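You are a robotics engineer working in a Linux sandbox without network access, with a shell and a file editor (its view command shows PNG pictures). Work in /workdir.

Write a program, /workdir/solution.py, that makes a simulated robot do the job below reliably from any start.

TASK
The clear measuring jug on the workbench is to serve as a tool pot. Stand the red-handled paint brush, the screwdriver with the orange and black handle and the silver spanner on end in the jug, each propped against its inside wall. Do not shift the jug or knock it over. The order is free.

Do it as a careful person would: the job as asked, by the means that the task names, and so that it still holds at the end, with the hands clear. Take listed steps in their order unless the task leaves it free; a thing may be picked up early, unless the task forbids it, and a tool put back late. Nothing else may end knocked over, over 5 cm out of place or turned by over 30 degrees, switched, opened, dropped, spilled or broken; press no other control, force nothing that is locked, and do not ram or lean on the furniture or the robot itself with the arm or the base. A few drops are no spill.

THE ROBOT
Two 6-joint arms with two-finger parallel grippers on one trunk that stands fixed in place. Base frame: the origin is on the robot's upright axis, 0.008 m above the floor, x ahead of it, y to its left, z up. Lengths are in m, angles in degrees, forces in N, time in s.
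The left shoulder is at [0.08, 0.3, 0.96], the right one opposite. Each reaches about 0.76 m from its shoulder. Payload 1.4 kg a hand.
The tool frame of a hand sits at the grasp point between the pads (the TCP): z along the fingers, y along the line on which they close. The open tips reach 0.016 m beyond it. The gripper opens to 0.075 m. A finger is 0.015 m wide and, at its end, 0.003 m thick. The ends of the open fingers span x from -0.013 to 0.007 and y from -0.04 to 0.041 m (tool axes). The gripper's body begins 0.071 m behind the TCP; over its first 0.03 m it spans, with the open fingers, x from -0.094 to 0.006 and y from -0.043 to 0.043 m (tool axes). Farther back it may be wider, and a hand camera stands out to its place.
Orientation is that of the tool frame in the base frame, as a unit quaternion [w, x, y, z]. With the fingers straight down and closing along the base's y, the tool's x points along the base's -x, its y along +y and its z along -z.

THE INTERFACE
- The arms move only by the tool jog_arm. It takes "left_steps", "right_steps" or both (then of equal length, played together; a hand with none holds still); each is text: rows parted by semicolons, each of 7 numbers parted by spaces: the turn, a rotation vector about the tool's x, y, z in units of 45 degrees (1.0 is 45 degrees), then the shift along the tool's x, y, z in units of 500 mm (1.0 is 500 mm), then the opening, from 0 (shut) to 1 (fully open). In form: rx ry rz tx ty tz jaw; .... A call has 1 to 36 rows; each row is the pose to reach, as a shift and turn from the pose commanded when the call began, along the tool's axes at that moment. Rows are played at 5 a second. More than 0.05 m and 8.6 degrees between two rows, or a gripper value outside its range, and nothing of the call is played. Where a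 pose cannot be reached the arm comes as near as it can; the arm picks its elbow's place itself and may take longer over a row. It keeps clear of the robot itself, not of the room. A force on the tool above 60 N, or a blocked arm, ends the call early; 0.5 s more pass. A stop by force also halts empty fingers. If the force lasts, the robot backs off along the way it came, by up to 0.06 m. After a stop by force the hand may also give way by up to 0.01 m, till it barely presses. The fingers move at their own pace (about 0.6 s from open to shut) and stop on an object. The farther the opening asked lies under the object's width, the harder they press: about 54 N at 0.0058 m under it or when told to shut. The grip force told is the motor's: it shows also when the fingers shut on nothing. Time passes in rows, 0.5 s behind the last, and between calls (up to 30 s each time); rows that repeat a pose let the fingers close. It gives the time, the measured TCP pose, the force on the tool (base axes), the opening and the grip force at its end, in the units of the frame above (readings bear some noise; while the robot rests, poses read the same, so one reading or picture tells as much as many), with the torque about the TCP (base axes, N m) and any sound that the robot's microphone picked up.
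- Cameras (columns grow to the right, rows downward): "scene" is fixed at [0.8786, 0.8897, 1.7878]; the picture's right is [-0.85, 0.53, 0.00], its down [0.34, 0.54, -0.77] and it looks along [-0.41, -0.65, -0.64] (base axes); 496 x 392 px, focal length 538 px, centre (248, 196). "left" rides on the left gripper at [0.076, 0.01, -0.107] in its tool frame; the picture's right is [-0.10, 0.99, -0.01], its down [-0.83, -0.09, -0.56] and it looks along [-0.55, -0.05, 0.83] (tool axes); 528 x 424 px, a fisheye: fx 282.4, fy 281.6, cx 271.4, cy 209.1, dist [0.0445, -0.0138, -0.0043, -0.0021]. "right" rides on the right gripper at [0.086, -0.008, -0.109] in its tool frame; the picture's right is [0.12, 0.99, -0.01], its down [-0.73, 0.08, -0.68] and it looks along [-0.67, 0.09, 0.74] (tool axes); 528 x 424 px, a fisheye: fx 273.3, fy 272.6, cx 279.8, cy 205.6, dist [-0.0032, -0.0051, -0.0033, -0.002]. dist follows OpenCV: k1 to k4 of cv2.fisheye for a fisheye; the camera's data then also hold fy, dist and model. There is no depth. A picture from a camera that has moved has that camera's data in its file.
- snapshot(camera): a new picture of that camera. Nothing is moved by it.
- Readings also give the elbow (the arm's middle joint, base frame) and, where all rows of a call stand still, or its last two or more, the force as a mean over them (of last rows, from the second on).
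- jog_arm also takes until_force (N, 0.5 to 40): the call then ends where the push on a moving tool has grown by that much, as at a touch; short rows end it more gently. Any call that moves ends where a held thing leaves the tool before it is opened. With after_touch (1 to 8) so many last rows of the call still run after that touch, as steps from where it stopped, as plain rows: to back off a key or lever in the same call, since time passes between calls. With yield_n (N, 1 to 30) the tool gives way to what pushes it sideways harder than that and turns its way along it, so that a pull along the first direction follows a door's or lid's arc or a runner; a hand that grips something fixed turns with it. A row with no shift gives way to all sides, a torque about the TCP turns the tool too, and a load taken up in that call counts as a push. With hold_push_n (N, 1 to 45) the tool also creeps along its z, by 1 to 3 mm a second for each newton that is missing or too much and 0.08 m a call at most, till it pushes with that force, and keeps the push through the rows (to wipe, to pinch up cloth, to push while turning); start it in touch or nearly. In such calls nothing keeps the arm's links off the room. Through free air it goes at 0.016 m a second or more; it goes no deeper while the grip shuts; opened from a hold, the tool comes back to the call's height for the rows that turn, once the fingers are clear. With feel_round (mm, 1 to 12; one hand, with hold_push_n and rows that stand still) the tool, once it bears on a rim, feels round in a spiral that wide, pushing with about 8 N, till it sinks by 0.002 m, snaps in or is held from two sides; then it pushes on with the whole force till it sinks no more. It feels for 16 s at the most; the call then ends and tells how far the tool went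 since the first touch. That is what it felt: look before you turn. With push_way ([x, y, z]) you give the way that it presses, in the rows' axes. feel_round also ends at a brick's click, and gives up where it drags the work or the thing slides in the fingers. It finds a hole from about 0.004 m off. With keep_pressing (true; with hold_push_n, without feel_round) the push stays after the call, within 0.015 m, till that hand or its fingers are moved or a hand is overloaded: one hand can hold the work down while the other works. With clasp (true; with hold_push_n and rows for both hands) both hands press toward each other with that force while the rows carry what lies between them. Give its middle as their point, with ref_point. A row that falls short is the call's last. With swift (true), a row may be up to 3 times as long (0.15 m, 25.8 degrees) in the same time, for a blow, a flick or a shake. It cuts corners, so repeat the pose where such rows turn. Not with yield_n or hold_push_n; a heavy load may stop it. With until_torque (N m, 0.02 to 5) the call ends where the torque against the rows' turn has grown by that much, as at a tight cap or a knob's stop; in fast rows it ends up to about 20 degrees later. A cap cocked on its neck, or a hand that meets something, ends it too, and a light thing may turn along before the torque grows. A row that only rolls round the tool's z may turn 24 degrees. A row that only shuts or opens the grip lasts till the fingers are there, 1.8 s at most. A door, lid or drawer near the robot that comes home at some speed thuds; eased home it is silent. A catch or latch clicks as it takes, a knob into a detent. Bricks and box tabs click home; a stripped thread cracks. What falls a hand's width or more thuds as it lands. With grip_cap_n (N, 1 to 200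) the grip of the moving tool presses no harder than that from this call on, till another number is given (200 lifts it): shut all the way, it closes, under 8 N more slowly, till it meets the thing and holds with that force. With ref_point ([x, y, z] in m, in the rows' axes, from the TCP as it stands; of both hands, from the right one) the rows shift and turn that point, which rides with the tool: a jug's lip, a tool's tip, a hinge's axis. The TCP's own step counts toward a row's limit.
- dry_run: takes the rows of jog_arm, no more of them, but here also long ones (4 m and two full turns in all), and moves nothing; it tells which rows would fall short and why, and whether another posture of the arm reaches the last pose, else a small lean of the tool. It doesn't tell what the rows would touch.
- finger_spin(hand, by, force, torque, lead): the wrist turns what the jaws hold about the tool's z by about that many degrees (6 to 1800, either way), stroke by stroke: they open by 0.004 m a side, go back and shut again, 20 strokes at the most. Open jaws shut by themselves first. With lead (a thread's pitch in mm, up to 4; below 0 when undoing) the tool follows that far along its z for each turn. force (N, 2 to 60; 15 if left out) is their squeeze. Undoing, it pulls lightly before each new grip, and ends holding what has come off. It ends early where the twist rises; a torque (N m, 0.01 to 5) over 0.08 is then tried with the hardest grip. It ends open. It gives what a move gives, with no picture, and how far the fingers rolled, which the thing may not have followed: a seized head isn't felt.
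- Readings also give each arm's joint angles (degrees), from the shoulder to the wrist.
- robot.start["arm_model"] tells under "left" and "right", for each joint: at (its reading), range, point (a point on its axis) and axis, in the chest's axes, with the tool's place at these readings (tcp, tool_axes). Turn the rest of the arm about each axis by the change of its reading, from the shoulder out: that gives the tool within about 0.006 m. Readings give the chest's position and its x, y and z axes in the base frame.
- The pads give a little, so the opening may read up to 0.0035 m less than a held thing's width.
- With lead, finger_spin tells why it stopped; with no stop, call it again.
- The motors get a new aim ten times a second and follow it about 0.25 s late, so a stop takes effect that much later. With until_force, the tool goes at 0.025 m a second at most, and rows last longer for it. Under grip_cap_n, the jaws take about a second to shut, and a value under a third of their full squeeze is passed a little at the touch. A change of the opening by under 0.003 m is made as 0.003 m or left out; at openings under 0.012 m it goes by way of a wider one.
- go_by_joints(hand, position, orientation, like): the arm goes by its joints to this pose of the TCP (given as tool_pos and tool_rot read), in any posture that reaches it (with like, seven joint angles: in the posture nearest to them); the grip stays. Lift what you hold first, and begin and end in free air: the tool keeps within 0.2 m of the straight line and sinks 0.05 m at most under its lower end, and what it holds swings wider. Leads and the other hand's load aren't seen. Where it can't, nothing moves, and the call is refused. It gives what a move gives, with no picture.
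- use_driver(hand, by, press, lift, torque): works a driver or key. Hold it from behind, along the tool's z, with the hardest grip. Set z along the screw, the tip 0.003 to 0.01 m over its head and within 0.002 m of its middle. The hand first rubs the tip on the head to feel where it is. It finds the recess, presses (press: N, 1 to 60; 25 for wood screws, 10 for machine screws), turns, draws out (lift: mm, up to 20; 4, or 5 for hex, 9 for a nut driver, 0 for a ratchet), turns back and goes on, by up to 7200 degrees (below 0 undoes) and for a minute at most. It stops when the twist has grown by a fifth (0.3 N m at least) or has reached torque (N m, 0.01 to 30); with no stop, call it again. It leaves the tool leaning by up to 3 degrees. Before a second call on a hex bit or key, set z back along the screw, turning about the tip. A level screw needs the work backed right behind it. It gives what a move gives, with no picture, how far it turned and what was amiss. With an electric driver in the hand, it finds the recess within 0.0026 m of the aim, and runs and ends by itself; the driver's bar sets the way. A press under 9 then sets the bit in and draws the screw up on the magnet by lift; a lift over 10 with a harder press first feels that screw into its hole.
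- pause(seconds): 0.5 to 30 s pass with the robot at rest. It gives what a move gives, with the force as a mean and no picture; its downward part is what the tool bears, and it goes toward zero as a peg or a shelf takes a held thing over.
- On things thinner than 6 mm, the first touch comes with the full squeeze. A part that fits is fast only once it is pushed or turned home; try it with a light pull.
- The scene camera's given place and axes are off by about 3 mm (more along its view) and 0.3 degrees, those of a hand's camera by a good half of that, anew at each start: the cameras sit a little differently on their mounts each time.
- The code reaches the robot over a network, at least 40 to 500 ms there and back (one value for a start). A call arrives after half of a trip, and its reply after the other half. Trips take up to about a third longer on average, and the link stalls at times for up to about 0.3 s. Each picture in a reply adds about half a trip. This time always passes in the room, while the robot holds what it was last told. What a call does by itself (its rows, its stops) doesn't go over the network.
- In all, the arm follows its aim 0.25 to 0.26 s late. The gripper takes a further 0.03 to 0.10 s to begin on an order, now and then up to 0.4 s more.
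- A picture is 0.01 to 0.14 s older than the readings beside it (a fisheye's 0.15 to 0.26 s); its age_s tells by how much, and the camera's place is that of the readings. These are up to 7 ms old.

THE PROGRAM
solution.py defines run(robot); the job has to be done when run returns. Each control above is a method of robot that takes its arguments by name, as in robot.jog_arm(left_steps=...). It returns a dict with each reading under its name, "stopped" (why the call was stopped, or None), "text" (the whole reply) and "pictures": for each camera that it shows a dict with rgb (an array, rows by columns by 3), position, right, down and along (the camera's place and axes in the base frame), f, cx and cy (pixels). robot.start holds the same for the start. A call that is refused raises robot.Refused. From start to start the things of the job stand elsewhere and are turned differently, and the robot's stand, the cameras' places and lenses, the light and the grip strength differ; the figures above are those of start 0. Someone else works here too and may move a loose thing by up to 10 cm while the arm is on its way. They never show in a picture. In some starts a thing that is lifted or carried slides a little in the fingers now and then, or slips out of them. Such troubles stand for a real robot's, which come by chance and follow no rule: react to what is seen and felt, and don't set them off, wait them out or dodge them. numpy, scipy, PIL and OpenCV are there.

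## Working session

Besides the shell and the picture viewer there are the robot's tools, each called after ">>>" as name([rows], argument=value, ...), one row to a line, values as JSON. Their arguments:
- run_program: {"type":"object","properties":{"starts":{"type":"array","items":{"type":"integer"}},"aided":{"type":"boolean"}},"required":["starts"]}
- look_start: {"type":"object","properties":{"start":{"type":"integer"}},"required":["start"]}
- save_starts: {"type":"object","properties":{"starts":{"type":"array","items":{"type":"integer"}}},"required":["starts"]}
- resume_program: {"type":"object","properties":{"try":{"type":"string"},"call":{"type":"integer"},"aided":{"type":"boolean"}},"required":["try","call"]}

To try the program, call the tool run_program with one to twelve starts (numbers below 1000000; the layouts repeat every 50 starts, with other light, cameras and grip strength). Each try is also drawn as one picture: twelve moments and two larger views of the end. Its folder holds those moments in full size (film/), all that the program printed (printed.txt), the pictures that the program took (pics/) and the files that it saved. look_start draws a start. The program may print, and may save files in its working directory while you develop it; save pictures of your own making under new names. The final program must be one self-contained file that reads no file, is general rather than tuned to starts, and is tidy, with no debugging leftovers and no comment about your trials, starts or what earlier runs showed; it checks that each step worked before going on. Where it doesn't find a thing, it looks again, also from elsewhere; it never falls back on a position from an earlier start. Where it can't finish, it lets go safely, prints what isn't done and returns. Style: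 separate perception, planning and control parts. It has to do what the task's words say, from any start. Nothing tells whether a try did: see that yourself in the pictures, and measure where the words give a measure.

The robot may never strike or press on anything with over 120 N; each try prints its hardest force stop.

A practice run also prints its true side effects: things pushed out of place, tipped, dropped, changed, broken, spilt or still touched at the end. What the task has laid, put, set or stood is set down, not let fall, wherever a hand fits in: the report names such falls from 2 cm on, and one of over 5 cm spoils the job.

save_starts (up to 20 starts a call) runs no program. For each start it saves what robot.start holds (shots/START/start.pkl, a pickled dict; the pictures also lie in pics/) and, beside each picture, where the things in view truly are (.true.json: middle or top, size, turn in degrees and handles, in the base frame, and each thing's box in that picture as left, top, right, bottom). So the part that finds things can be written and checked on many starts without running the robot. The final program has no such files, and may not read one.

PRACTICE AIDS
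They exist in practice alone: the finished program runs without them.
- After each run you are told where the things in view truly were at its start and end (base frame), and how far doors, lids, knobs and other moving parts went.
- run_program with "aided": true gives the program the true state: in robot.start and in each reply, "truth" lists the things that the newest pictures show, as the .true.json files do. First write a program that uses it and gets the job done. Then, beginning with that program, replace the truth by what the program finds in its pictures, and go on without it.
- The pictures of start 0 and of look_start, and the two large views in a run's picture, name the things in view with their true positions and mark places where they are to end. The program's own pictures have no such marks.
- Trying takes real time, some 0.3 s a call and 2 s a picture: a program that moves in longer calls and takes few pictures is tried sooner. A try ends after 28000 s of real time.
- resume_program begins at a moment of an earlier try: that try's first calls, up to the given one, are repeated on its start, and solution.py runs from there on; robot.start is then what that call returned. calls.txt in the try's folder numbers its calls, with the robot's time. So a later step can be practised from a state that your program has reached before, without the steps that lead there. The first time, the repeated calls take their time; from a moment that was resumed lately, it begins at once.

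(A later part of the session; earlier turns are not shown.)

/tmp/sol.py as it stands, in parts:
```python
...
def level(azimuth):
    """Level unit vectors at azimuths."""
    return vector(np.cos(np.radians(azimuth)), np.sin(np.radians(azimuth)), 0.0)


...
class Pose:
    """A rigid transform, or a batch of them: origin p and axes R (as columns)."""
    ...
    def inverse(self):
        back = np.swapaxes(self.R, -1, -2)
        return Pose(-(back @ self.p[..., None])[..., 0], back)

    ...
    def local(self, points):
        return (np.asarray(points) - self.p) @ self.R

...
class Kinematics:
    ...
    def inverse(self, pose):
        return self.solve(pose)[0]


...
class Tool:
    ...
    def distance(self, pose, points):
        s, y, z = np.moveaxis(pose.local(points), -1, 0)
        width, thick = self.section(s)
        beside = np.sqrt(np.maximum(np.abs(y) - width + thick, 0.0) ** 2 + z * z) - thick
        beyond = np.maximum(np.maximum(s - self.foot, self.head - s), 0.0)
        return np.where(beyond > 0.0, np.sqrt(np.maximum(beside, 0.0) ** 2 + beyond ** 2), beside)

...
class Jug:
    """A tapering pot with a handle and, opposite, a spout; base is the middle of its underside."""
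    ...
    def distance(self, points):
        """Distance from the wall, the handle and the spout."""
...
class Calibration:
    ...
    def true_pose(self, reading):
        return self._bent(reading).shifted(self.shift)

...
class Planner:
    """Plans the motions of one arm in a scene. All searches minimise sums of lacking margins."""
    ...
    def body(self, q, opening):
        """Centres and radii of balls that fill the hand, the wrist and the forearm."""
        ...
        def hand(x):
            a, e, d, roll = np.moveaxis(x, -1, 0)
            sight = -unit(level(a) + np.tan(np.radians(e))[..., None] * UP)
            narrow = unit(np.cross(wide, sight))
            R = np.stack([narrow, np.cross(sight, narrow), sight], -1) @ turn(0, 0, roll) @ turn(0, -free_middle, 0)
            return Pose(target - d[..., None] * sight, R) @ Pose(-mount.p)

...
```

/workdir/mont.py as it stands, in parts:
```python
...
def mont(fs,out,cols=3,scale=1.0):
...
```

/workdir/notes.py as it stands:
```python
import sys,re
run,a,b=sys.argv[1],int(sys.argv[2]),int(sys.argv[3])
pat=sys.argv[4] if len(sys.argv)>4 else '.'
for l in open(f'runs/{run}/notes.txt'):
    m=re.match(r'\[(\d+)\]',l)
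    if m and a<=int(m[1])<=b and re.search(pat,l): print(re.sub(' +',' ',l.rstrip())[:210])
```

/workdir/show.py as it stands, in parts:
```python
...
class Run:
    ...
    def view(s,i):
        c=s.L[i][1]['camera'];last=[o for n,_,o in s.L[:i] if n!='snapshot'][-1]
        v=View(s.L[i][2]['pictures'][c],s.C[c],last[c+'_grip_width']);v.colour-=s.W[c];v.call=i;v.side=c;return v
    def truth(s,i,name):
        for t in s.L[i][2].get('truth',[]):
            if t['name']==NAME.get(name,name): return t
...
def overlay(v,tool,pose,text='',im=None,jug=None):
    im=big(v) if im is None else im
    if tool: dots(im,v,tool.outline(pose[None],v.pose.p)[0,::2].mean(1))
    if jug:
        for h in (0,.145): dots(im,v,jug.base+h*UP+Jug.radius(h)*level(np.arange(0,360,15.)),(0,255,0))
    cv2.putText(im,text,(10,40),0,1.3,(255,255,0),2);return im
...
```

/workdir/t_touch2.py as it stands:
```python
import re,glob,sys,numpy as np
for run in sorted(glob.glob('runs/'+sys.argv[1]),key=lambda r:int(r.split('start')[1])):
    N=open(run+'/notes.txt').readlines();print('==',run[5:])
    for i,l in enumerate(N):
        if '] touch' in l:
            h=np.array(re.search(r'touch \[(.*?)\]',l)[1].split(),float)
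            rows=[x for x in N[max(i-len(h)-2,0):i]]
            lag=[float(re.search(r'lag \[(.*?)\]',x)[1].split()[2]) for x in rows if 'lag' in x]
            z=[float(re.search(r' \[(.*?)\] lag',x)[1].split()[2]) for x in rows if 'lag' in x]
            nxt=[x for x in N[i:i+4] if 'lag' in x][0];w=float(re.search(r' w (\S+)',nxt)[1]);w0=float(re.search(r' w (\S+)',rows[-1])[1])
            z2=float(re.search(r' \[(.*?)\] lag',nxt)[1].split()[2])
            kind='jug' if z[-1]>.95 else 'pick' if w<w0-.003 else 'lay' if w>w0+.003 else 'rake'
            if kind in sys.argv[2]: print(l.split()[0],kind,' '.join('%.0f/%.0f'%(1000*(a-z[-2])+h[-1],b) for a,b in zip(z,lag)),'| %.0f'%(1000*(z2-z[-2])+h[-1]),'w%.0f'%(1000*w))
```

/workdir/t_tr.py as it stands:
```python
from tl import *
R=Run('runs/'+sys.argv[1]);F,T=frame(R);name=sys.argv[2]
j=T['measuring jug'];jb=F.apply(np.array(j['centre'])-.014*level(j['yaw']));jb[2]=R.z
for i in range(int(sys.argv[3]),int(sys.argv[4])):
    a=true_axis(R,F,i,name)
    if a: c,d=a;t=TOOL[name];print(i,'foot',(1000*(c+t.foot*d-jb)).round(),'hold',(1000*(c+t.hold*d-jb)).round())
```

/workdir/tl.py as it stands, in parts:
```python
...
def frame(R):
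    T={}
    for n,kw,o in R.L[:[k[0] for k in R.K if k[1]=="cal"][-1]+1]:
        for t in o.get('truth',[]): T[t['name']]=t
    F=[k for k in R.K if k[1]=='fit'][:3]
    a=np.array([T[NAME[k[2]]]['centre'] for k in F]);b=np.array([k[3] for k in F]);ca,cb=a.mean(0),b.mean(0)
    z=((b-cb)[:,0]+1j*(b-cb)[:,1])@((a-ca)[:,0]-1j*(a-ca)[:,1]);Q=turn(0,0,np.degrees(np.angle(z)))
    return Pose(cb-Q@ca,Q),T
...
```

```bash
cd /workdir && cat parts/50_jug.py; python - <<'E'
from show import *
R=Run('runs/014_start12');v=R.view(156)
a=overlay(v,None,None,'true',jug=R.jug);b=overlay(v,None,None,'false',jug=Jug([.482,.055,R.z]))
S=Run('runs/014_start16')
mont([a,b,overlay(S.view(59),None,None,'59',jug=S.jug),overlay(S.view(61),None,None,'61',jug=S.jug)],'pics/a.png',4,.45)
E
```

```text
# =============================================================================
# Perception: the jug
# =============================================================================

def faint(step, limit):
    """Keeps small colour steps, as clear plastic makes them, and fades out the large ones of solid things."""
    return step / limit * np.exp(0.5 - 0.5 * (step / limit) ** 2)


def jug_outline(bases, view):
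    """Lines of points on jugs' outlines: the two sides, the foot and the rim."""
    sight = view.pose.p - bases
    graze = np.degrees(np.arccos(np.minimum(Jug.radius(sight[:, 2]) / np.hypot(sight[:, 0], sight[:, 1]), 0.9)))
    along, ones = np.linspace(-1.0, 1.0, 16), np.ones(16)
    heights = np.array([0.07 + 0.062 * along, 0.07 - 0.062 * along, 0.003 * ones, Jug.HEIGHT * ones])[..., None]
    azimuths = azimuth_of(sight)[:, None, None] + graze[:, None, None] * [ones, -ones, 0.9 * along, 2.0 * along]
    return bases[:, None, None] + Jug.radius(heights) * level(azimuths) + heights * UP


def jug_likeness(bases, views, blur=1.0):
    """How well a grey tint with a dark seam and crisp edges fits the outline of jugs at these places."""
    total = count = 0.0
    offsets = 0.0055 * blur * np.array([[-1.0], [0.0], [1.0]]) - 0.0025
    for view in views:
        lines = jug_outline(bases, view)
        outward = unit(np.cross(lines - view.pose.p, np.gradient(lines, axis=2)))
        colour, seen = view.sample(view.colour, lines[:, :3, :, None] + offsets * outward[:, :3, :, None])
        bright, warmth, seen = colour[..., 0], colour[..., 1:] @ [0.6, 1.4], seen.all(-1)
        tint = faint(warmth[..., 2] - warmth[..., 0], 0.12)
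        seam = faint((bright[..., 0] + bright[..., 2]) / 2 - bright[..., 1], 0.20)
        clear = np.exp(-0.5 * ((bright[..., 2] - bright[..., 0]) / 0.3) ** 2)
        edges = view.crispness(np.stack([lines[:, :, :-1], lines[:, :, 1:]], 3)).mean(1)
        total = total + np.mean(seen * clear * (0.25 * tint + 0.35 * seam), (1, 2)) + 0.8 / blur ** 2 * edges
        count = count + seen.mean((1, 2))
    return total / np.maximum(count, 0.4 + 0.2 * len(views))


def find_jug(views, bench, near=None):
    """Where the jug most likely stands, and its likeness there."""
    low, high = ((0.32, -0.42), (0.78, 0.42)) if near is None else (near[:2] - 0.13, near[:2] + 0.13)
    x, y = np.meshgrid(*(np.arange(a, b, 0.007) for a, b in zip(low, high)))
    places = np.c_[x.ravel(), y.ravel()]

    def score(xy, blur=1.0):
        return jug_likeness(np.c_[xy, np.full(len(xy), bench)], views, blur)

    coarse = score(places, 2.0)
    peaks = np.flatnonzero(coarse == ndimage.maximum_filter(coarse.reshape(x.shape), 9).ravel())
    starts = [*places[peaks[np.argsort(-coarse[peaks])[:4]]]] + ([] if near is None else [near[:2]])
    fits = [climb(score, start, [0.005, 0.005], rounds=6, count=40) for start in starts]
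    note("jug", [(np.round(a, 3), round(b, 2)) for a, b in fits])
    place, value = max(fits, key=lambda fit: fit[1])
    return np.r_[place, bench], value


def find_handle(base, views):
    """Azimuth of the jug's handle, or None where no direction stands out."""
    azimuths = np.arange(0.0, 360.0, 2.0)
    points = base + Jug.HANDLE[:, :1] * level(azimuths)[:, None] + Jug.HANDLE[:, 1:] * UP
    total = count = 0.0
    for view in views:
        across = unit(np.cross(np.gradient(points, axis=1), points - view.pose.p))
        colour, seen = view.sample(view.colour, np.stack([points - 0.014 * across, points, points + 0.014 * across]))
        warmth, seen = colour[..., 1:].sum(-1), seen.all(0)
        strip = faint(warmth[0] - warmth[1], 0.08) + faint(warmth[2] - warmth[1], 0.08)
        total, count = total + np.sum(seen * strip, 1) / 2, count + seen.sum(1)
    value = total / np.maximum(count, 30)
    best = azimuths[value.argmax()]
    lead = value.max() - value[np.abs(wrap(azimuths - best)) > 20.0].max()
    note("handle", best, value.max(), lead)
    return best if lead > 0.1 else None
```

View /workdir/pics/a.png

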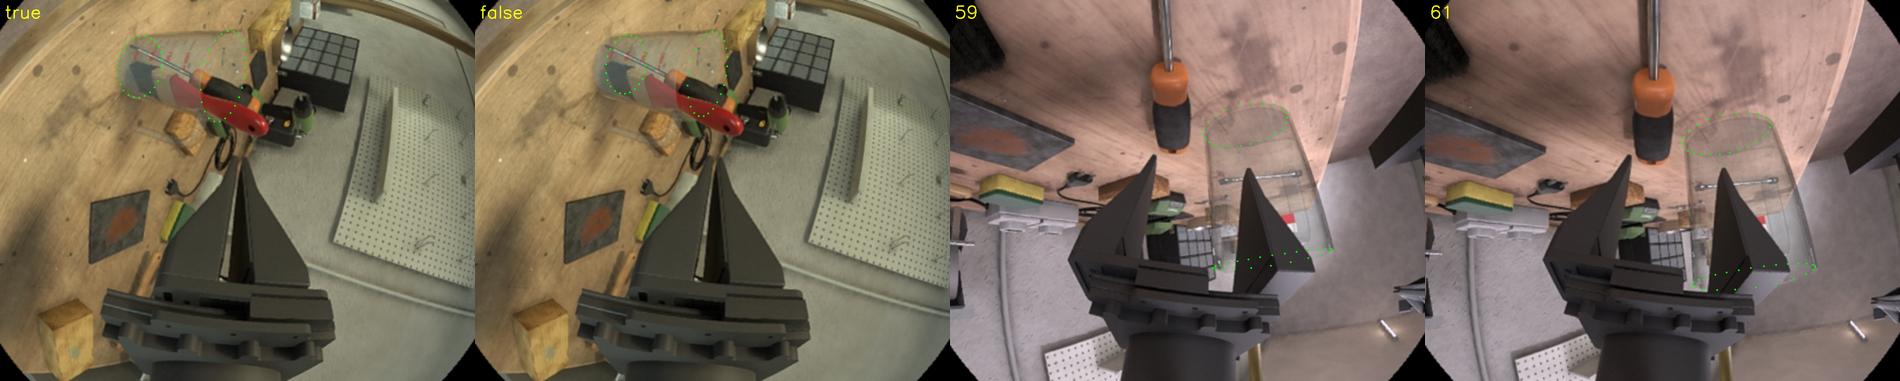

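```bash
cd /workdir && cat > t_clear.py <<'E'
from tl import *
R=Run('runs/'+sys.argv[1]);side=sys.argv[2];C=R.C[side];F,T=frame(R);j=T['measuring jug']
for i in range(int(sys.argv[3]),int(sys.argv[4])):
    o=R.L[i][2]
    if side+'_steps' not in R.L[i][1]: continue
    j=R.truth(i,'measuring jug') or j
    jug=Jug([*(np.array(j['centre'])-.014*level(j['yaw']))[:2],j['foot_top_z'][0]],j['yaw'])
    w,*x=o[side+'_tool_rot'];hand=C.true_pose(Pose(o[side+'_tool_pos'],Rotation.from_quat([*x,w]).as_matrix()))
    c,r=Planner(C,None).body(C.kinematics.inverse(hand),o[side+'_grip_width']);d=jug.distance(c)-r;k=np.argsort(d)[:2]
    print(i,jug.base,j['yaw'],[(round(1000*d[a],1),hand.local(c[a]).round(3).tolist()) for a in k],'spout in hand',hand.local(jug.mouth-.07*level(j['yaw'])))
print(R.jug.base,j)
E
python t_clear.py 014_start16 right 58 72
```

```text
58 [0.48  0.025 0.863] 116.0 [(np.float64(8.4), [-0.044, 0.037, -0.028]), (np.float64(9.3), [-0.061, 0.04, -0.042])] spout in hand [-0.065  0.033 -0.024]
60 [0.48  0.025 0.863] 116.0 [(np.float64(-7.3), [-0.061, 0.04, -0.042]), (np.float64(2.6), [-0.046, 0.04, -0.042])] spout in hand [-0.067  0.04  -0.041]
62 [0.479 0.039 0.863] 122.0 [(np.float64(-1.0), [-0.082, 0.042, -0.058]), (np.float64(6.1), [-0.067, 0.042, -0.058])] spout in hand [-0.087  0.058 -0.059]
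63 [0.479 0.039 0.863] 122.0 [(np.float64(-0.5), [-0.082, 0.042, -0.058]), (np.float64(6.9), [-0.067, 0.042, -0.058])] spout in hand [-0.088  0.059 -0.064]
64 [0.479 0.039 0.863] 122.0 [(np.float64(-1.3), [-0.082, 0.042, -0.058]), (np.float64(6.3), [-0.067, 0.042, -0.058])] spout in hand [-0.088  0.059 -0.067]
65 [0.479 0.039 0.863] 122.0 [(np.float64(1.7), [-0.082, 0.042, -0.058]), (np.float64(10.4), [-0.067, 0.042, -0.058])] spout in hand [-0.092  0.06  -0.072]
66 [0.479 0.039 0.863] 122.0 [(np.float64(2.0), [-0.082, 0.042, -0.058]), (np.float64(10.6), [-0.067, 0.042, -0.058])] spout in hand [-0.092  0.061 -0.072]
67 [0.479 0.039 0.863] 122.0 [(np.float64(1.8), [-0.082, 0.042, -0.058]), (np.float64(10.7), [-0.067, 0.042, -0.058])] spout in hand [-0.092  0.06  -0.072]
68 [0.479 0.039 0.863] 122.0 [(np.float64(1.7), [-0.082, 0.042, -0.058]), (np.float64(10.8), [-0.067, 0.042, -0.058])] spout in hand [-0.092  0.06  -0.072]
69 [0.479 0.039 0.863] 122.0 [(np.float64(1.6), [-0.082, 0.042, -0.058]), (np.float64(10.6), [-0.067, 0.042, -0.058])] spout in hand [-0.092  0.06  -0.072]
71 [0.479 0.039 0.863] 122.0 [(np.float64(13.6), [-0.083, 0.033, -0.081]), (np.float64(16.3), [-0.082, 0.028, -0.058])] spout in hand [-0.093  0.061 -0.074]
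[0.479 0.025 0.861] {'name': 'measuring jug', 'centre': [0.472, 0.051, 0.935], 'size': [0.173, 0.12, 0.145], 'yaw': 122.0, 'tilt': 0, 'foot_top_z': [0.863, 1.008], 'handles': [[0.429, 0.119, 0.942]]}
```

```bash
cd /workdir && python t_touch2.py '014_*' jug | cut -d'|' -f1 | tr '\n' ';' | sed 's/==/\n/g'; echo; python notes.py 014_start27 170 210 'stand|held'; python t_tr.py 014_start27 'paint brush' 190 208; python t_tr.py 014_start27 'screwdriver' 204 205;  python t_tr.py 014_start27 'spanner' 312 326
```

```text
 014_start11;[95] jug 10/2 9/-2 7/-3 5/-4 2/-4 2/-7 2/-10 2/-7 ;[148] jug 11/12 9/9 9/7 8/5 6/4 2/4 1/2 1/-0 1/2 ;[222] jug 9/1 6/-1 4/-2 1/-1 0/-4 0/-6 0/-4 ;
 014_start12;[101] jug 12/4 10/0 6/1 3/1 2/-1 2/-4 2/-1 ;[150] jug 11/-2 5/-1 4/-3 4/-6 4/-9 4/-6 ;
 014_start15;[92] jug 10/3 9/-1 6/-1 2/0 2/-3 2/-6 2/-3 ;[152] jug 10/9 10/4 9/2 9/-2 5/-0 3/-2 2/-3 1/-6 1/-8 1/-5 ;[235] jug 10/6 9/2 8/-0 5/-0 3/-1 3/-4 3/-7 3/-4 ;
 014_start16;[148] jug 9/8 10/3 6/3 5/2 3/0 3/-2 3/-6 3/-3 ;[199] jug 8/10 8/5 8/3 7/0 5/0 4/-2 4/-5 4/-3 ;[282] jug 9/8 7/5 5/4 3/3 2/1 2/-1 1/-4 1/-1 ;
 014_start17;[115] jug 9/2 8/-2 4/-1 1/-1 1/-4 1/-7 1/-4 ;[165] jug 10/7 9/2 7/2 5/1 2/0 1/-2 1/-4 1/-2 ;[276] jug 10/9 11/4 9/2 5/3 3/2 0/2 -3/3 -3/0 -4/-3 -4/0 ;
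 014_start18;[95] jug 9/5 10/-0 7/-0 2/2 2/-1 2/-4 2/-1 ;[157] jug 8/9 8/4 8/1 7/-1 5/-2 2/-2 0/-3 -0/-6 -1/-8 -1/-5 ;[233] jug 11/-1 5/-1 3/-1 0/-2 -0/-4 -0/-7 -0/-4 ;
 014_start19;[102] jug 10/3 9/-1 3/2 2/0 2/-4 2/-0 ;[155] jug 9/15 10/8 8/8 7/6 4/6 4/3 3/1 3/3 ;[202] jug 9/4 5/3 1/3 -0/2 -1/-1 -1/-3 -1/-0 ;
 014_start27;[125] jug 10/1 10/-4 5/-2 1/-1 1/-4 0/-7 0/-4 ;[204] jug 8/19 9/12 12/7 14/2 14/-1 14/2 ;[321] jug 8/18 10/11 8/10 6/9 7/5 6/3 6/6 ;
[176] stand paint brush [ -0.003 -0.004 -0.016 -0.014 -0.04 -0.06 -133.941 -138.616] [0. 0. 0. 0. 0. 0. 0.] [0.01 0. 0. 0. 0. 0.01 0. 0. ]
[179] held paint brush [ 0.8 1.3 -0.3 -0.3 0.7 -0. 2.1] 0.68 [0.4104]
[186] held paint brush [ 0.1 0. -0.3 -0.1 -0.2 -0.4 1.5] 0.71 [0.4111]
[190] held paint brush [-0.1 -0. 0.3 0.3 0.1 -0.8 2.5] 0.68 [0.3969]
[194] held paint brush [-0.2 -0.2 0.9 0.4 0.2 1.3 4.6] 0.64 [0.379]
[209] standing screwdriver [ 0.01 0.008 0.038 -0.021 352.737 -0.001] [0.45 0.45 0.03 0.01 0.45]
[209] standing paint brush [ 0.004 -0.007 -0.029 -0.041 -136.011 0.002] [0.63 0.63 0.34 0.15 0.63]
190 foot [-10. -14.  92.] hold [-25. -26. 279.]
191 foot [ -6. -12.  31.] hold [-23. -24. 217.]
192 foot [ -5. -10.  26.] hold [-22. -22. 212.]
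193 foot [ -5. -10.  26.] hold [-22. -22. 212.]
194 foot [ -5. -10.  26.] hold [-22. -22. 212.]
195 foot [-2. -5.  5.] hold [-38. -34. 187.]
196 foot [-4. -6.  5.] hold [-38. -38. 187.]
197 foot [-3. -6. 10.] hold [-39. -38. 192.]
198 foot [-1. -5. 11.] hold [-37. -41. 192.]
199 foot [-2. -4. 11.] hold [-38. -40. 192.]
200 foot [ 0. -5. 13.] hold [-38. -39. 194.]
201 foot [ 1. -5. 15.] hold [-37. -39. 196.]
202 foot [ 4. -6. 18.] hold [-37. -38. 199.]
203 foot [ 4. -4. 19.] hold [-37. -38. 200.]
204 foot [ 4. -4. 19.] hold [-37. -38. 200.]
205 foot [ 4. -4.  5.] hold [-37. -50. 182.]
206 foot [ 5. -4.  5.] hold [-39. -48. 183.]
207 foot [ 5. -4.  5.] hold [-39. -48. 183.]
204 foot [5. 6. 6.] hold [ 43. -25. 175.]
312 foot [-21.  45.   6.] hold [-14.  19. 163.]
313 foot [-23.  47.   8.] hold [-16.  21. 165.]
314 foot [-22.  48.  11.] hold [-13.  22. 168.]
315 foot [-21.  47.  12.] hold [-12.  21. 169.]
316 foot [-21.  47.  15.] hold [-10.  21. 172.]
317 foot [-21.  47.  12.] hold [-10.  21. 169.]
318 foot [-23.  48.  11.] hold [-10.  20. 167.]
319 foot [-22.  48.  12.] hold [ -9.  20. 168.]
320 foot [-22.  48.  11.] hold [ -9.  21. 167.]
321 foot [-22.  48.  11.] hold [ -9.  21. 167.]
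322 foot [-33.  49.   5.] hold [ -9.  22. 160.]
323 foot [-37.  41.   5.] hold [-11.  21. 160.]
324 foot [-37.  41.   5.] hold [-11.  21. 160.]
325 foot [-37.  41.   5.] hold [-11.  21. 160.]
```

```bash
cd /workdir && ls && wc -l parts/*.py && cat parts/10_geometry.py parts/20_models.py
```

```text
__pycache__
ba.py
ba2.py
build.sh
dev.py
devwrap.py
dump.py
ed.py
ends.py
explore1.py
explore2.py
explore3.py
explore4.py
meas.py
meas2.py
mont.py
notes.py
off.py
parts
parts_v1
parts_v2
parts_v3
pics
rect.py
runs
shots
show.py
solution.py
start0
t_F.py
t_after.py
t_aim.py
t_cal.py
t_clear.py
t_col.py
t_cross.py
t_dist.py
t_edge.py
t_elbow.py
t_fin.py
t_find.py
t_held.py
t_herr.py
t_ins.py
t_jug.py
t_jug2.py
t_jug3.py
t_lay.py
t_map.py
t_model.py
t_model2.py
t_model3.py
t_pl.py
t_plan.py
t_pnp.py
t_prior.py
t_prof.py
t_rake.py
t_sight.py
t_sp.py
t_st.py
t_stand.py
t_touch.py
t_touch2.py
t_tr.py
t_w.py
tl.py
  163 parts/10_geometry.py
  150 parts/20_models.py
  250 parts/30_view.py
  219 parts/40_find.py
   73 parts/50_jug.py
  304 parts/60_plan.py
  102 parts/70_control.py
  376 parts/80_job.py
 1637 total
"""Stands the screwdriver, the paint brush and the spanner in the measuring jug, each against its wall.

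Perception calibrates the arms from the hand cameras' pictures and fits shape models to the tools and the jug.
Planning searches grasps, leaning places and clear routes. Control moves the arms and checks every step.
Lengths are in metres and angles in degrees.
"""
from collections import namedtuple
from contextlib import suppress
from functools import cached_property

import cv2
import numpy as np
from scipy import ndimage
from scipy.spatial.transform import Rotation

UP = np.array([0.0, 0.0, 1.0])


# =============================================================================
# Geometry
# =============================================================================

def unit(v):
    v = np.asarray(v, float)
    return v / np.maximum(np.linalg.norm(v, axis=-1, keepdims=True), 1e-12)


def vector(x, y, z):
    return np.stack(np.broadcast_arrays(x, y, z), -1).astype(float)


def turn(x, y, z):
    """Rotation matrices of rotation vectors."""
    rotvec = np.radians(vector(x, y, z))
    return Rotation.from_rotvec(rotvec.reshape(-1, 3)).as_matrix().reshape(*rotvec.shape, 3)


def rotvec_of(matrix):
    return Rotation.from_matrix(matrix).as_rotvec(degrees=True)


def level(azimuth):
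    """Level unit vectors at azimuths."""
    return vector(np.cos(np.radians(azimuth)), np.sin(np.radians(azimuth)), 0.0)


def azimuth_of(v):
    return np.degrees(np.arctan2(v[..., 1], v[..., 0]))


def wrap(angle):
    return (angle + 180.0) % 360.0 - 180.0


def ramp(values, zero, one):
    return np.clip((values - zero) / (one - zero), 0.0, 1.0)


def hand_axes(azimuth, tilt, roll):
    """Axes of a hand whose fingers are tilted from straight down toward an azimuth; unrolled, its camera is below."""
    return turn(0, 0, azimuth) @ turn(0, 180.0 - tilt, 0) @ turn(0, 0, roll)


def climb(score, start, spread, rounds=9, count=120):
    """Maximise a function of batches of parameters by sampling ever closer round the best of them."""
    rng = np.random.default_rng(0)
    elite = np.atleast_2d(np.array(start, float))
    for shrink in np.geomspace(1.0, 0.04, rounds):
        trials = elite[rng.integers(len(elite), size=count)] + shrink * rng.normal(size=(count, len(spread))) * spread
        trials = np.vstack([elite, elite.mean(0), trials])
        values = score(trials)
        elite = trials[np.argsort(-values)[:8]]
    return elite[0], float(values.max())


class Pose:
    """A rigid transform, or a batch of them: origin p and axes R (as columns)."""

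    def __init__(self, p=(0.0, 0.0, 0.0), R=np.eye(3)):
        shape = np.broadcast_shapes(np.shape(p)[:-1], np.shape(R)[:-2])
        self.p = np.broadcast_to(np.asarray(p, float), (*shape, 3))
        self.R = np.array(np.broadcast_to(R, (*shape, 3, 3)), float)

    def __getitem__(self, index):
        return Pose(self.p[index], self.R[index])

    def __matmul__(self, other):
        return Pose(self.p + (self.R @ other.p[..., None])[..., 0], self.R @ other.R)

    def inverse(self):
        back = np.swapaxes(self.R, -1, -2)
        return Pose(-(back @ self.p[..., None])[..., 0], back)

    def apply(self, points):
        origin = self.p if min(self.p.ndim, np.ndim(points)) == 1 else self.p[..., None, :]
        return np.asarray(points) @ np.swapaxes(self.R, -1, -2) + origin

    def local(self, points):
        return (np.asarray(points) - self.p) @ self.R

    def shifted(self, by):
        return Pose(self.p + by, self.R)

    def toward(self, other, share):
        return Pose(self.p + share * (other.p - self.p), self.R @ turn(*share * rotvec_of(self.R.T @ other.R)))

    def gap(self, other):
        """Distance and angle to another pose."""
        return np.array([np.linalg.norm(other.p - self.p), np.linalg.norm(rotvec_of(self.R.T @ other.R))])


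class Kinematics:
    """One arm: a swivel, three parallel pitch joints, a side bend and a roll."""

    USED = [0, 1, 3, 4, 5, 6]
    NEUTRAL = np.array([0.0, 0.0, 90.0, 90.0, 90.0, 0.0])

    def __init__(self, model, chest):
        self.axes = unit(np.array(model["axis"])[self.USED] @ chest.R.T)
        self.points = chest.apply(np.array(model["point"])[self.USED])
        self.tool = chest @ Pose(model["tcp"], Rotation.from_matrix(np.transpose(model["tool_axes"])).as_matrix())
        self.at = np.array(model["at"])[self.USED]
        self.low, self.high = np.array(model["range"])[self.USED].T
        links = self.links(self.NEUTRAL)
        self.axes = np.array([link.R @ axis for link, axis in zip(links, self.axes)])
        self.points = np.array([link.apply(point) for link, point in zip(links, self.points)])
        self.tool, self.at = links[-1] @ self.tool, self.NEUTRAL
        self.wrist = np.array([*self.points[5, :2], self.points[4, 2]])

    def links(self, q):
        poses, pose = [], Pose()
        crosses = np.cross(np.eye(3), self.axes[:, None])
        angles = np.moveaxis(np.radians(q - self.at), -1, 0)[..., None, None]
        for cross, point, angle in zip(crosses, self.points, angles):
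            R = np.eye(3) + np.sin(angle) * cross + (1.0 - np.cos(angle)) * (cross @ cross)
            pose = pose @ Pose(point - R @ point, R)
            poses.append(pose)
        return poses

    def forward(self, q):
        return self.links(q)[-1] @ self.tool

    def solve(self, pose):
        """Elbow-up joint angles for a hand pose, and the length by which the arm could still stretch."""
        move = pose @ self.tool.inverse()
        wrist = move.apply(self.wrist) - self.points[0]
        swivel = azimuth_of(wrist)
        M = turn(0, 0, -swivel) @ move.R
        pitch = np.degrees(np.arctan2(M[..., 0, 2], M[..., 2, 2]))
        bend = np.degrees(np.arcsin(np.clip(-M[..., 1, 2], -1, 1)))
        roll = np.degrees(np.arctan2(M[..., 1, 0], M[..., 1, 1]))
        reach = (self.points[0] + vector(np.hypot(wrist[..., 0], wrist[..., 1]), 0.0, wrist[..., 2])
                 + turn(0, pitch, 0) @ (self.points[3] - self.wrist) - self.points[1])
        (a, slope_a), (b, slope_b), (c, slope_c) = (
            (np.hypot(v[..., 0], v[..., 2]), np.degrees(np.arctan2(v[..., 0], v[..., 2])))
            for v in (self.points[2] - self.points[1], self.points[3] - self.points[2], reach))
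        lift = slope_c - np.degrees(np.arccos(np.clip((a * a + c * c - b * b) / (2 * a * c), -1, 1))) - slope_a
        fold = slope_c + np.degrees(np.arccos(np.clip((b * b + c * c - a * a) / (2 * b * c), -1, 1))) - slope_b - lift
        signs = np.sign([self.axes[0, 2], *self.axes[1:4, 1], self.axes[4, 0], self.axes[5, 2]])
        return self.NEUTRAL + signs * np.stack([swivel, lift, fold, pitch - lift - fold, bend, roll], -1), a + b - c

    def inverse(self, pose):
        return self.solve(pose)[0]


# =============================================================================
# Shapes of the hand, the tools and the jug
# =============================================================================

FULL_OPENING = 0.075
FINGER_SECTIONS = np.array([  # hand z, back edge in hand x, thickness
    [0.016, -0.006, 0.003], [0.0, -0.020, 0.004], [-0.020, -0.040, 0.009],
    [-0.040, -0.066, 0.019], [-0.052, -0.094, 0.024], [-0.072, -0.094, 0.024]])
FINGER_FRONT, FINGER_TIP = 0.007, 0.016
PADS = np.array([0.0, 0.0, 0.008])  # about where the fingers press on a tool
ARM_PLATE = np.array([0.20, 0.92])  # the plate that bears the arms lies behind this x and below this z
RED, ORANGE, DARK, STEEL = range(4)


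def hand_balls(opening, mount):
    """Balls (x, y, z, radius) that fill the fingers, the gripper's body and the camera."""
    balls = []
    for z in (0.013, 0.005, -0.005, -0.016, -0.028, -0.042, -0.058):
        back, thick = (np.interp(-z, -FINGER_SECTIONS[:, 0], FINGER_SECTIONS[:, k]) for k in (1, 2))
        radius = max(thick / 2, 0.003)
        for x in np.linspace(FINGER_FRONT - radius, back + radius, 2 + int(-back / 0.022)):
            balls += [(x, side * (opening + thick) / 2, z, radius) for side in (-1, 1)]
    balls += [(x, y, -0.081, 0.013) for x in np.linspace(-0.083, -0.005, 4) for y in (-0.033, 0.0, 0.033)]
    balls += [(-0.044, 0.0, z, 0.032) for z in (-0.11, -0.14, -0.17)]
    balls += [(-0.078, 0.0, -0.1, 0.022), (0.01, 0.0, -0.124, 0.008), (0.04, 0.0, -0.124, 0.008)]
    return np.array(balls + [(*mount.apply([0.0, 0.0, -0.012]), 0.02)])


class Tool:
    """A tool's shape. Its x runs from the head (held) to the foot, y across its width, z through its thickness."""

    def __init__(self, name, profile, bands, holes, hold, waist, balance, squint, sector):
        self.name = name
        self.profile = 0.001 * np.array(profile, float).T  # place along the tool, half width, half thickness
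        self.hold, self.waist = hold, waist  # where it is held to be stood up, and the stretch for shifting it
        self.balance = balance  # its centre of mass
        self.squint = squint  # how far the fingers may lean across it in a grasp
        self.sector = sector  # the side of the jug that is kept for it
        self.head, self.foot = self.profile[0, [0, -1]]
        self.height = self.profile[2].max()
        self.flat = self.profile[1].max() > 2.0 * self.height
        self.stations = np.arange(self.head - 0.0075, self.foot + 0.009, 0.003)
        self.width, self.thickness = self.section(self.stations)
        self.solid = (self.stations > self.head) & (self.stations < self.foot)
        starts, hues = np.transpose(bands)
        self.hues = hues.astype(int)[np.maximum(np.searchsorted(0.001 * starts, self.stations) - 1, 0)]
        places = np.linspace(self.head + self.profile[2, 0], self.foot - self.profile[2, -1], 22)
        self.balls = np.unique([(s, side * (w - h), 0.0, h) for s, w, h in zip(places, *self.section(places))
                                for side in ((-1, 0, 1) if self.flat else (0,))], axis=0)
        self.strokes = self._trace(0.001 * starts[1:], holes)

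    def _trace(self, seams, holes):
        """Short strokes along the outline, the seams and the holes; their ends are stations and shares of the width."""
        lengths = np.r_[0.0, np.cumsum(np.hypot(*np.diff(self.profile[:2]) * [[1.0], [2.5]]))]
        stations = np.interp(np.linspace(0.0, lengths[-1], 50), lengths, self.profile[0])
        lines = [np.c_[stations, np.full(50, side)] for side in (-1.0, 1.0)]
        for station in (self.head, *seams, self.foot):
            shares = np.linspace(-0.8, 0.8, 2 + min(int(self.section(station)[0] / 0.0015), 10))
            lines.append(np.c_[np.full_like(shares, station), shares])
        for station, radius, span in holes:
            rim = 0.001 * (vector(station, 0.0, 0.0) - radius * level(np.linspace(-span / 2, span / 2, span // 18 + 1)))
            lines.append(np.c_[rim[:, 0], rim[:, 1] / self.section(rim[:, 0])[0]])
        return np.concatenate([np.stack([line[:-1], line[1:]], 1) for line in lines])

    def outline(self, poses, eye):
        """For a batch of poses: the ends of the strokes in the room, on the side that faces an eye."""
        station, share = self.strokes.reshape(-1, 2).T
        width, thick = self.section(station)
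        sight = np.einsum("ni,nij->nj", eye - poses.p, poses.R)
        angle = np.arctan2(sight[:, 2:] / thick, sight[:, 1:2] / width) + np.arcsin(share)
        return poses.apply(vector(station, width * np.cos(angle), thick * np.sin(angle))).reshape(len(angle), -1, 2, 3)

    def section(self, station):
        """Half width and half thickness at places along the tool."""
        return np.interp(station, *self.profile[[0, 1]]), np.interp(station, *self.profile[[0, 2]])

    def foot_at(self, pose):
        return pose.apply([self.foot, 0.0, 0.0])

    def distance(self, pose, points):
        s, y, z = np.moveaxis(pose.local(points), -1, 0)
        width, thick = self.section(s)
        beside = np.sqrt(np.maximum(np.abs(y) - width + thick, 0.0) ** 2 + z * z) - thick
        beyond = np.maximum(np.maximum(s - self.foot, self.head - s), 0.0)
        return np.where(beyond > 0.0, np.sqrt(np.maximum(beside, 0.0) ** 2 + beyond ** 2), beside)

    def lying(self, x, y, yaw, bench):
        return Pose(vector(x, y, bench + self.height), turn(0, 0, yaw))

    def standing(self, foot, rise, facing):
        """The pose with its foot at a point, its head in a direction from there, and its top face to an azimuth."""
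        rise = unit(rise)
        across = unit(np.cross(rise, level(facing)))
        return Pose(foot + self.foot * rise, np.stack(np.broadcast_arrays(-rise, across, np.cross(across, rise)), -1))


SCREWDRIVER = Tool(
    "screwdriver",
    [(-102, 9, 9), (-100, 12, 12), (-97, 14.7, 14.5), (-91, 16.5, 15), (-62, 16.4, 15.5), (-45, 15.8, 15),
     (-32, 14.2, 14), (-22, 12.5, 12.5), (-13, 12.2, 12.2), (-4, 13, 13), (0, 11.7, 11.7), (2.5, 8, 8), (3.5, 2.7, 2.7),
     (102, 2.5, 2.5)],
    [(-102, ORANGE), (-83.5, DARK), (-22, ORANGE), (3, STEEL), (90, DARK)], [],
    hold=-0.074, waist=(-0.075, -0.05), balance=-0.045, squint=20.0, sector=0.0)
BRUSH = Tool(
    "paint brush",
    [(-110, 4, 3), (-107, 8.7, 5), (-102, 12.2, 6.5), (-93, 14.2, 8), (-78, 15.1, 8.5), (-63, 13.9, 8), (-43, 10.8, 8),
     (-30, 9.5, 7.5), (-19, 11.1, 7.5), (-9, 15.7, 7.5), (1, 20.1, 7.5), (11, 22.8, 7.5), (20, 24.5, 7.5),
     (57, 25.2, 7.5), (110, 25.5, 6)],
    [(-110, RED), (20, STEEL), (57, DARK)], [],
    hold=-0.078, waist=(-0.08, -0.032), balance=0.010, squint=10.0, sector=-120.0)
SPANNER = Tool(
    "spanner",
    [(-86.5, 3.3, 4.5), (-84, 7.5, 4.5), (-80.5, 10, 4.5), (-76.5, 10.7, 4.5), (-72, 9.5, 4.5), (-67, 6.8, 3),
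     (-50, 5.8, 2.5), (-10, 6.1, 2.5), (48, 7.7, 2.5), (61, 9.7, 3), (66, 13.3, 3), (73, 15, 3), (80, 13.3, 3),
     (86, 8, 3)],
    [(-86.5, STEEL)], [(-76.3, 7.2, 360), (74.7, 6.5, 180)],
    hold=-0.073, waist=(-0.045, 0.045), balance=0.003, squint=6.0, sector=120.0)
TOOLS = (SCREWDRIVER, BRUSH, SPANNER)


class Jug:
    """A tapering pot with a handle and, opposite, a spout; base is the middle of its underside."""

    HEIGHT, FLOOR, WALL = 0.145, 0.006, 0.003
    HANDLE = np.array([(0.064, 0.135), (0.074, 0.135), (0.084, 0.133), (0.093, 0.127)]
                      + [(0.096, z) for z in np.arange(0.116, 0.03, -0.01)])  # radius and height along it

    def __init__(self, base, handle=None):
        self.base = np.array(base, float)
        self.floor, self.mouth = self.base + self.FLOOR * UP, self.base + self.HEIGHT * UP
        self.handle = handle  # azimuth of the handle; None stands for anywhere

    @staticmethod
    def radius(height):
        """Outer radius at a height above the base."""
        return 0.0485 + 0.07 * height

    def distance(self, points):
        """Distance from the wall, the handle and the spout."""
        x, y, z = np.moveaxis(Pose(self.base, turn(0, 0, self.handle or 0.0)).local(points), -1, 0)
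        r = np.sqrt(x * x + y * y)
        low = np.minimum(z, self.HEIGHT - self.WALL / 2)
        wall = np.sqrt((r - self.radius(low) + self.WALL / 2) ** 2 + (z - low) ** 2) - self.WALL / 2
        if self.handle is None:
            x, y = r, 0.0
        handle = np.sqrt((x - np.clip(x, 0.068, 0.092)) ** 2 + y * y + np.maximum(z - 0.129, 0.0) ** 2) - 0.011
        spout = np.sqrt((x + 0.064) ** 2 + y * y + (z - 0.137) ** 2) - 0.009
        return np.minimum(wall, np.minimum(handle, spout))
```

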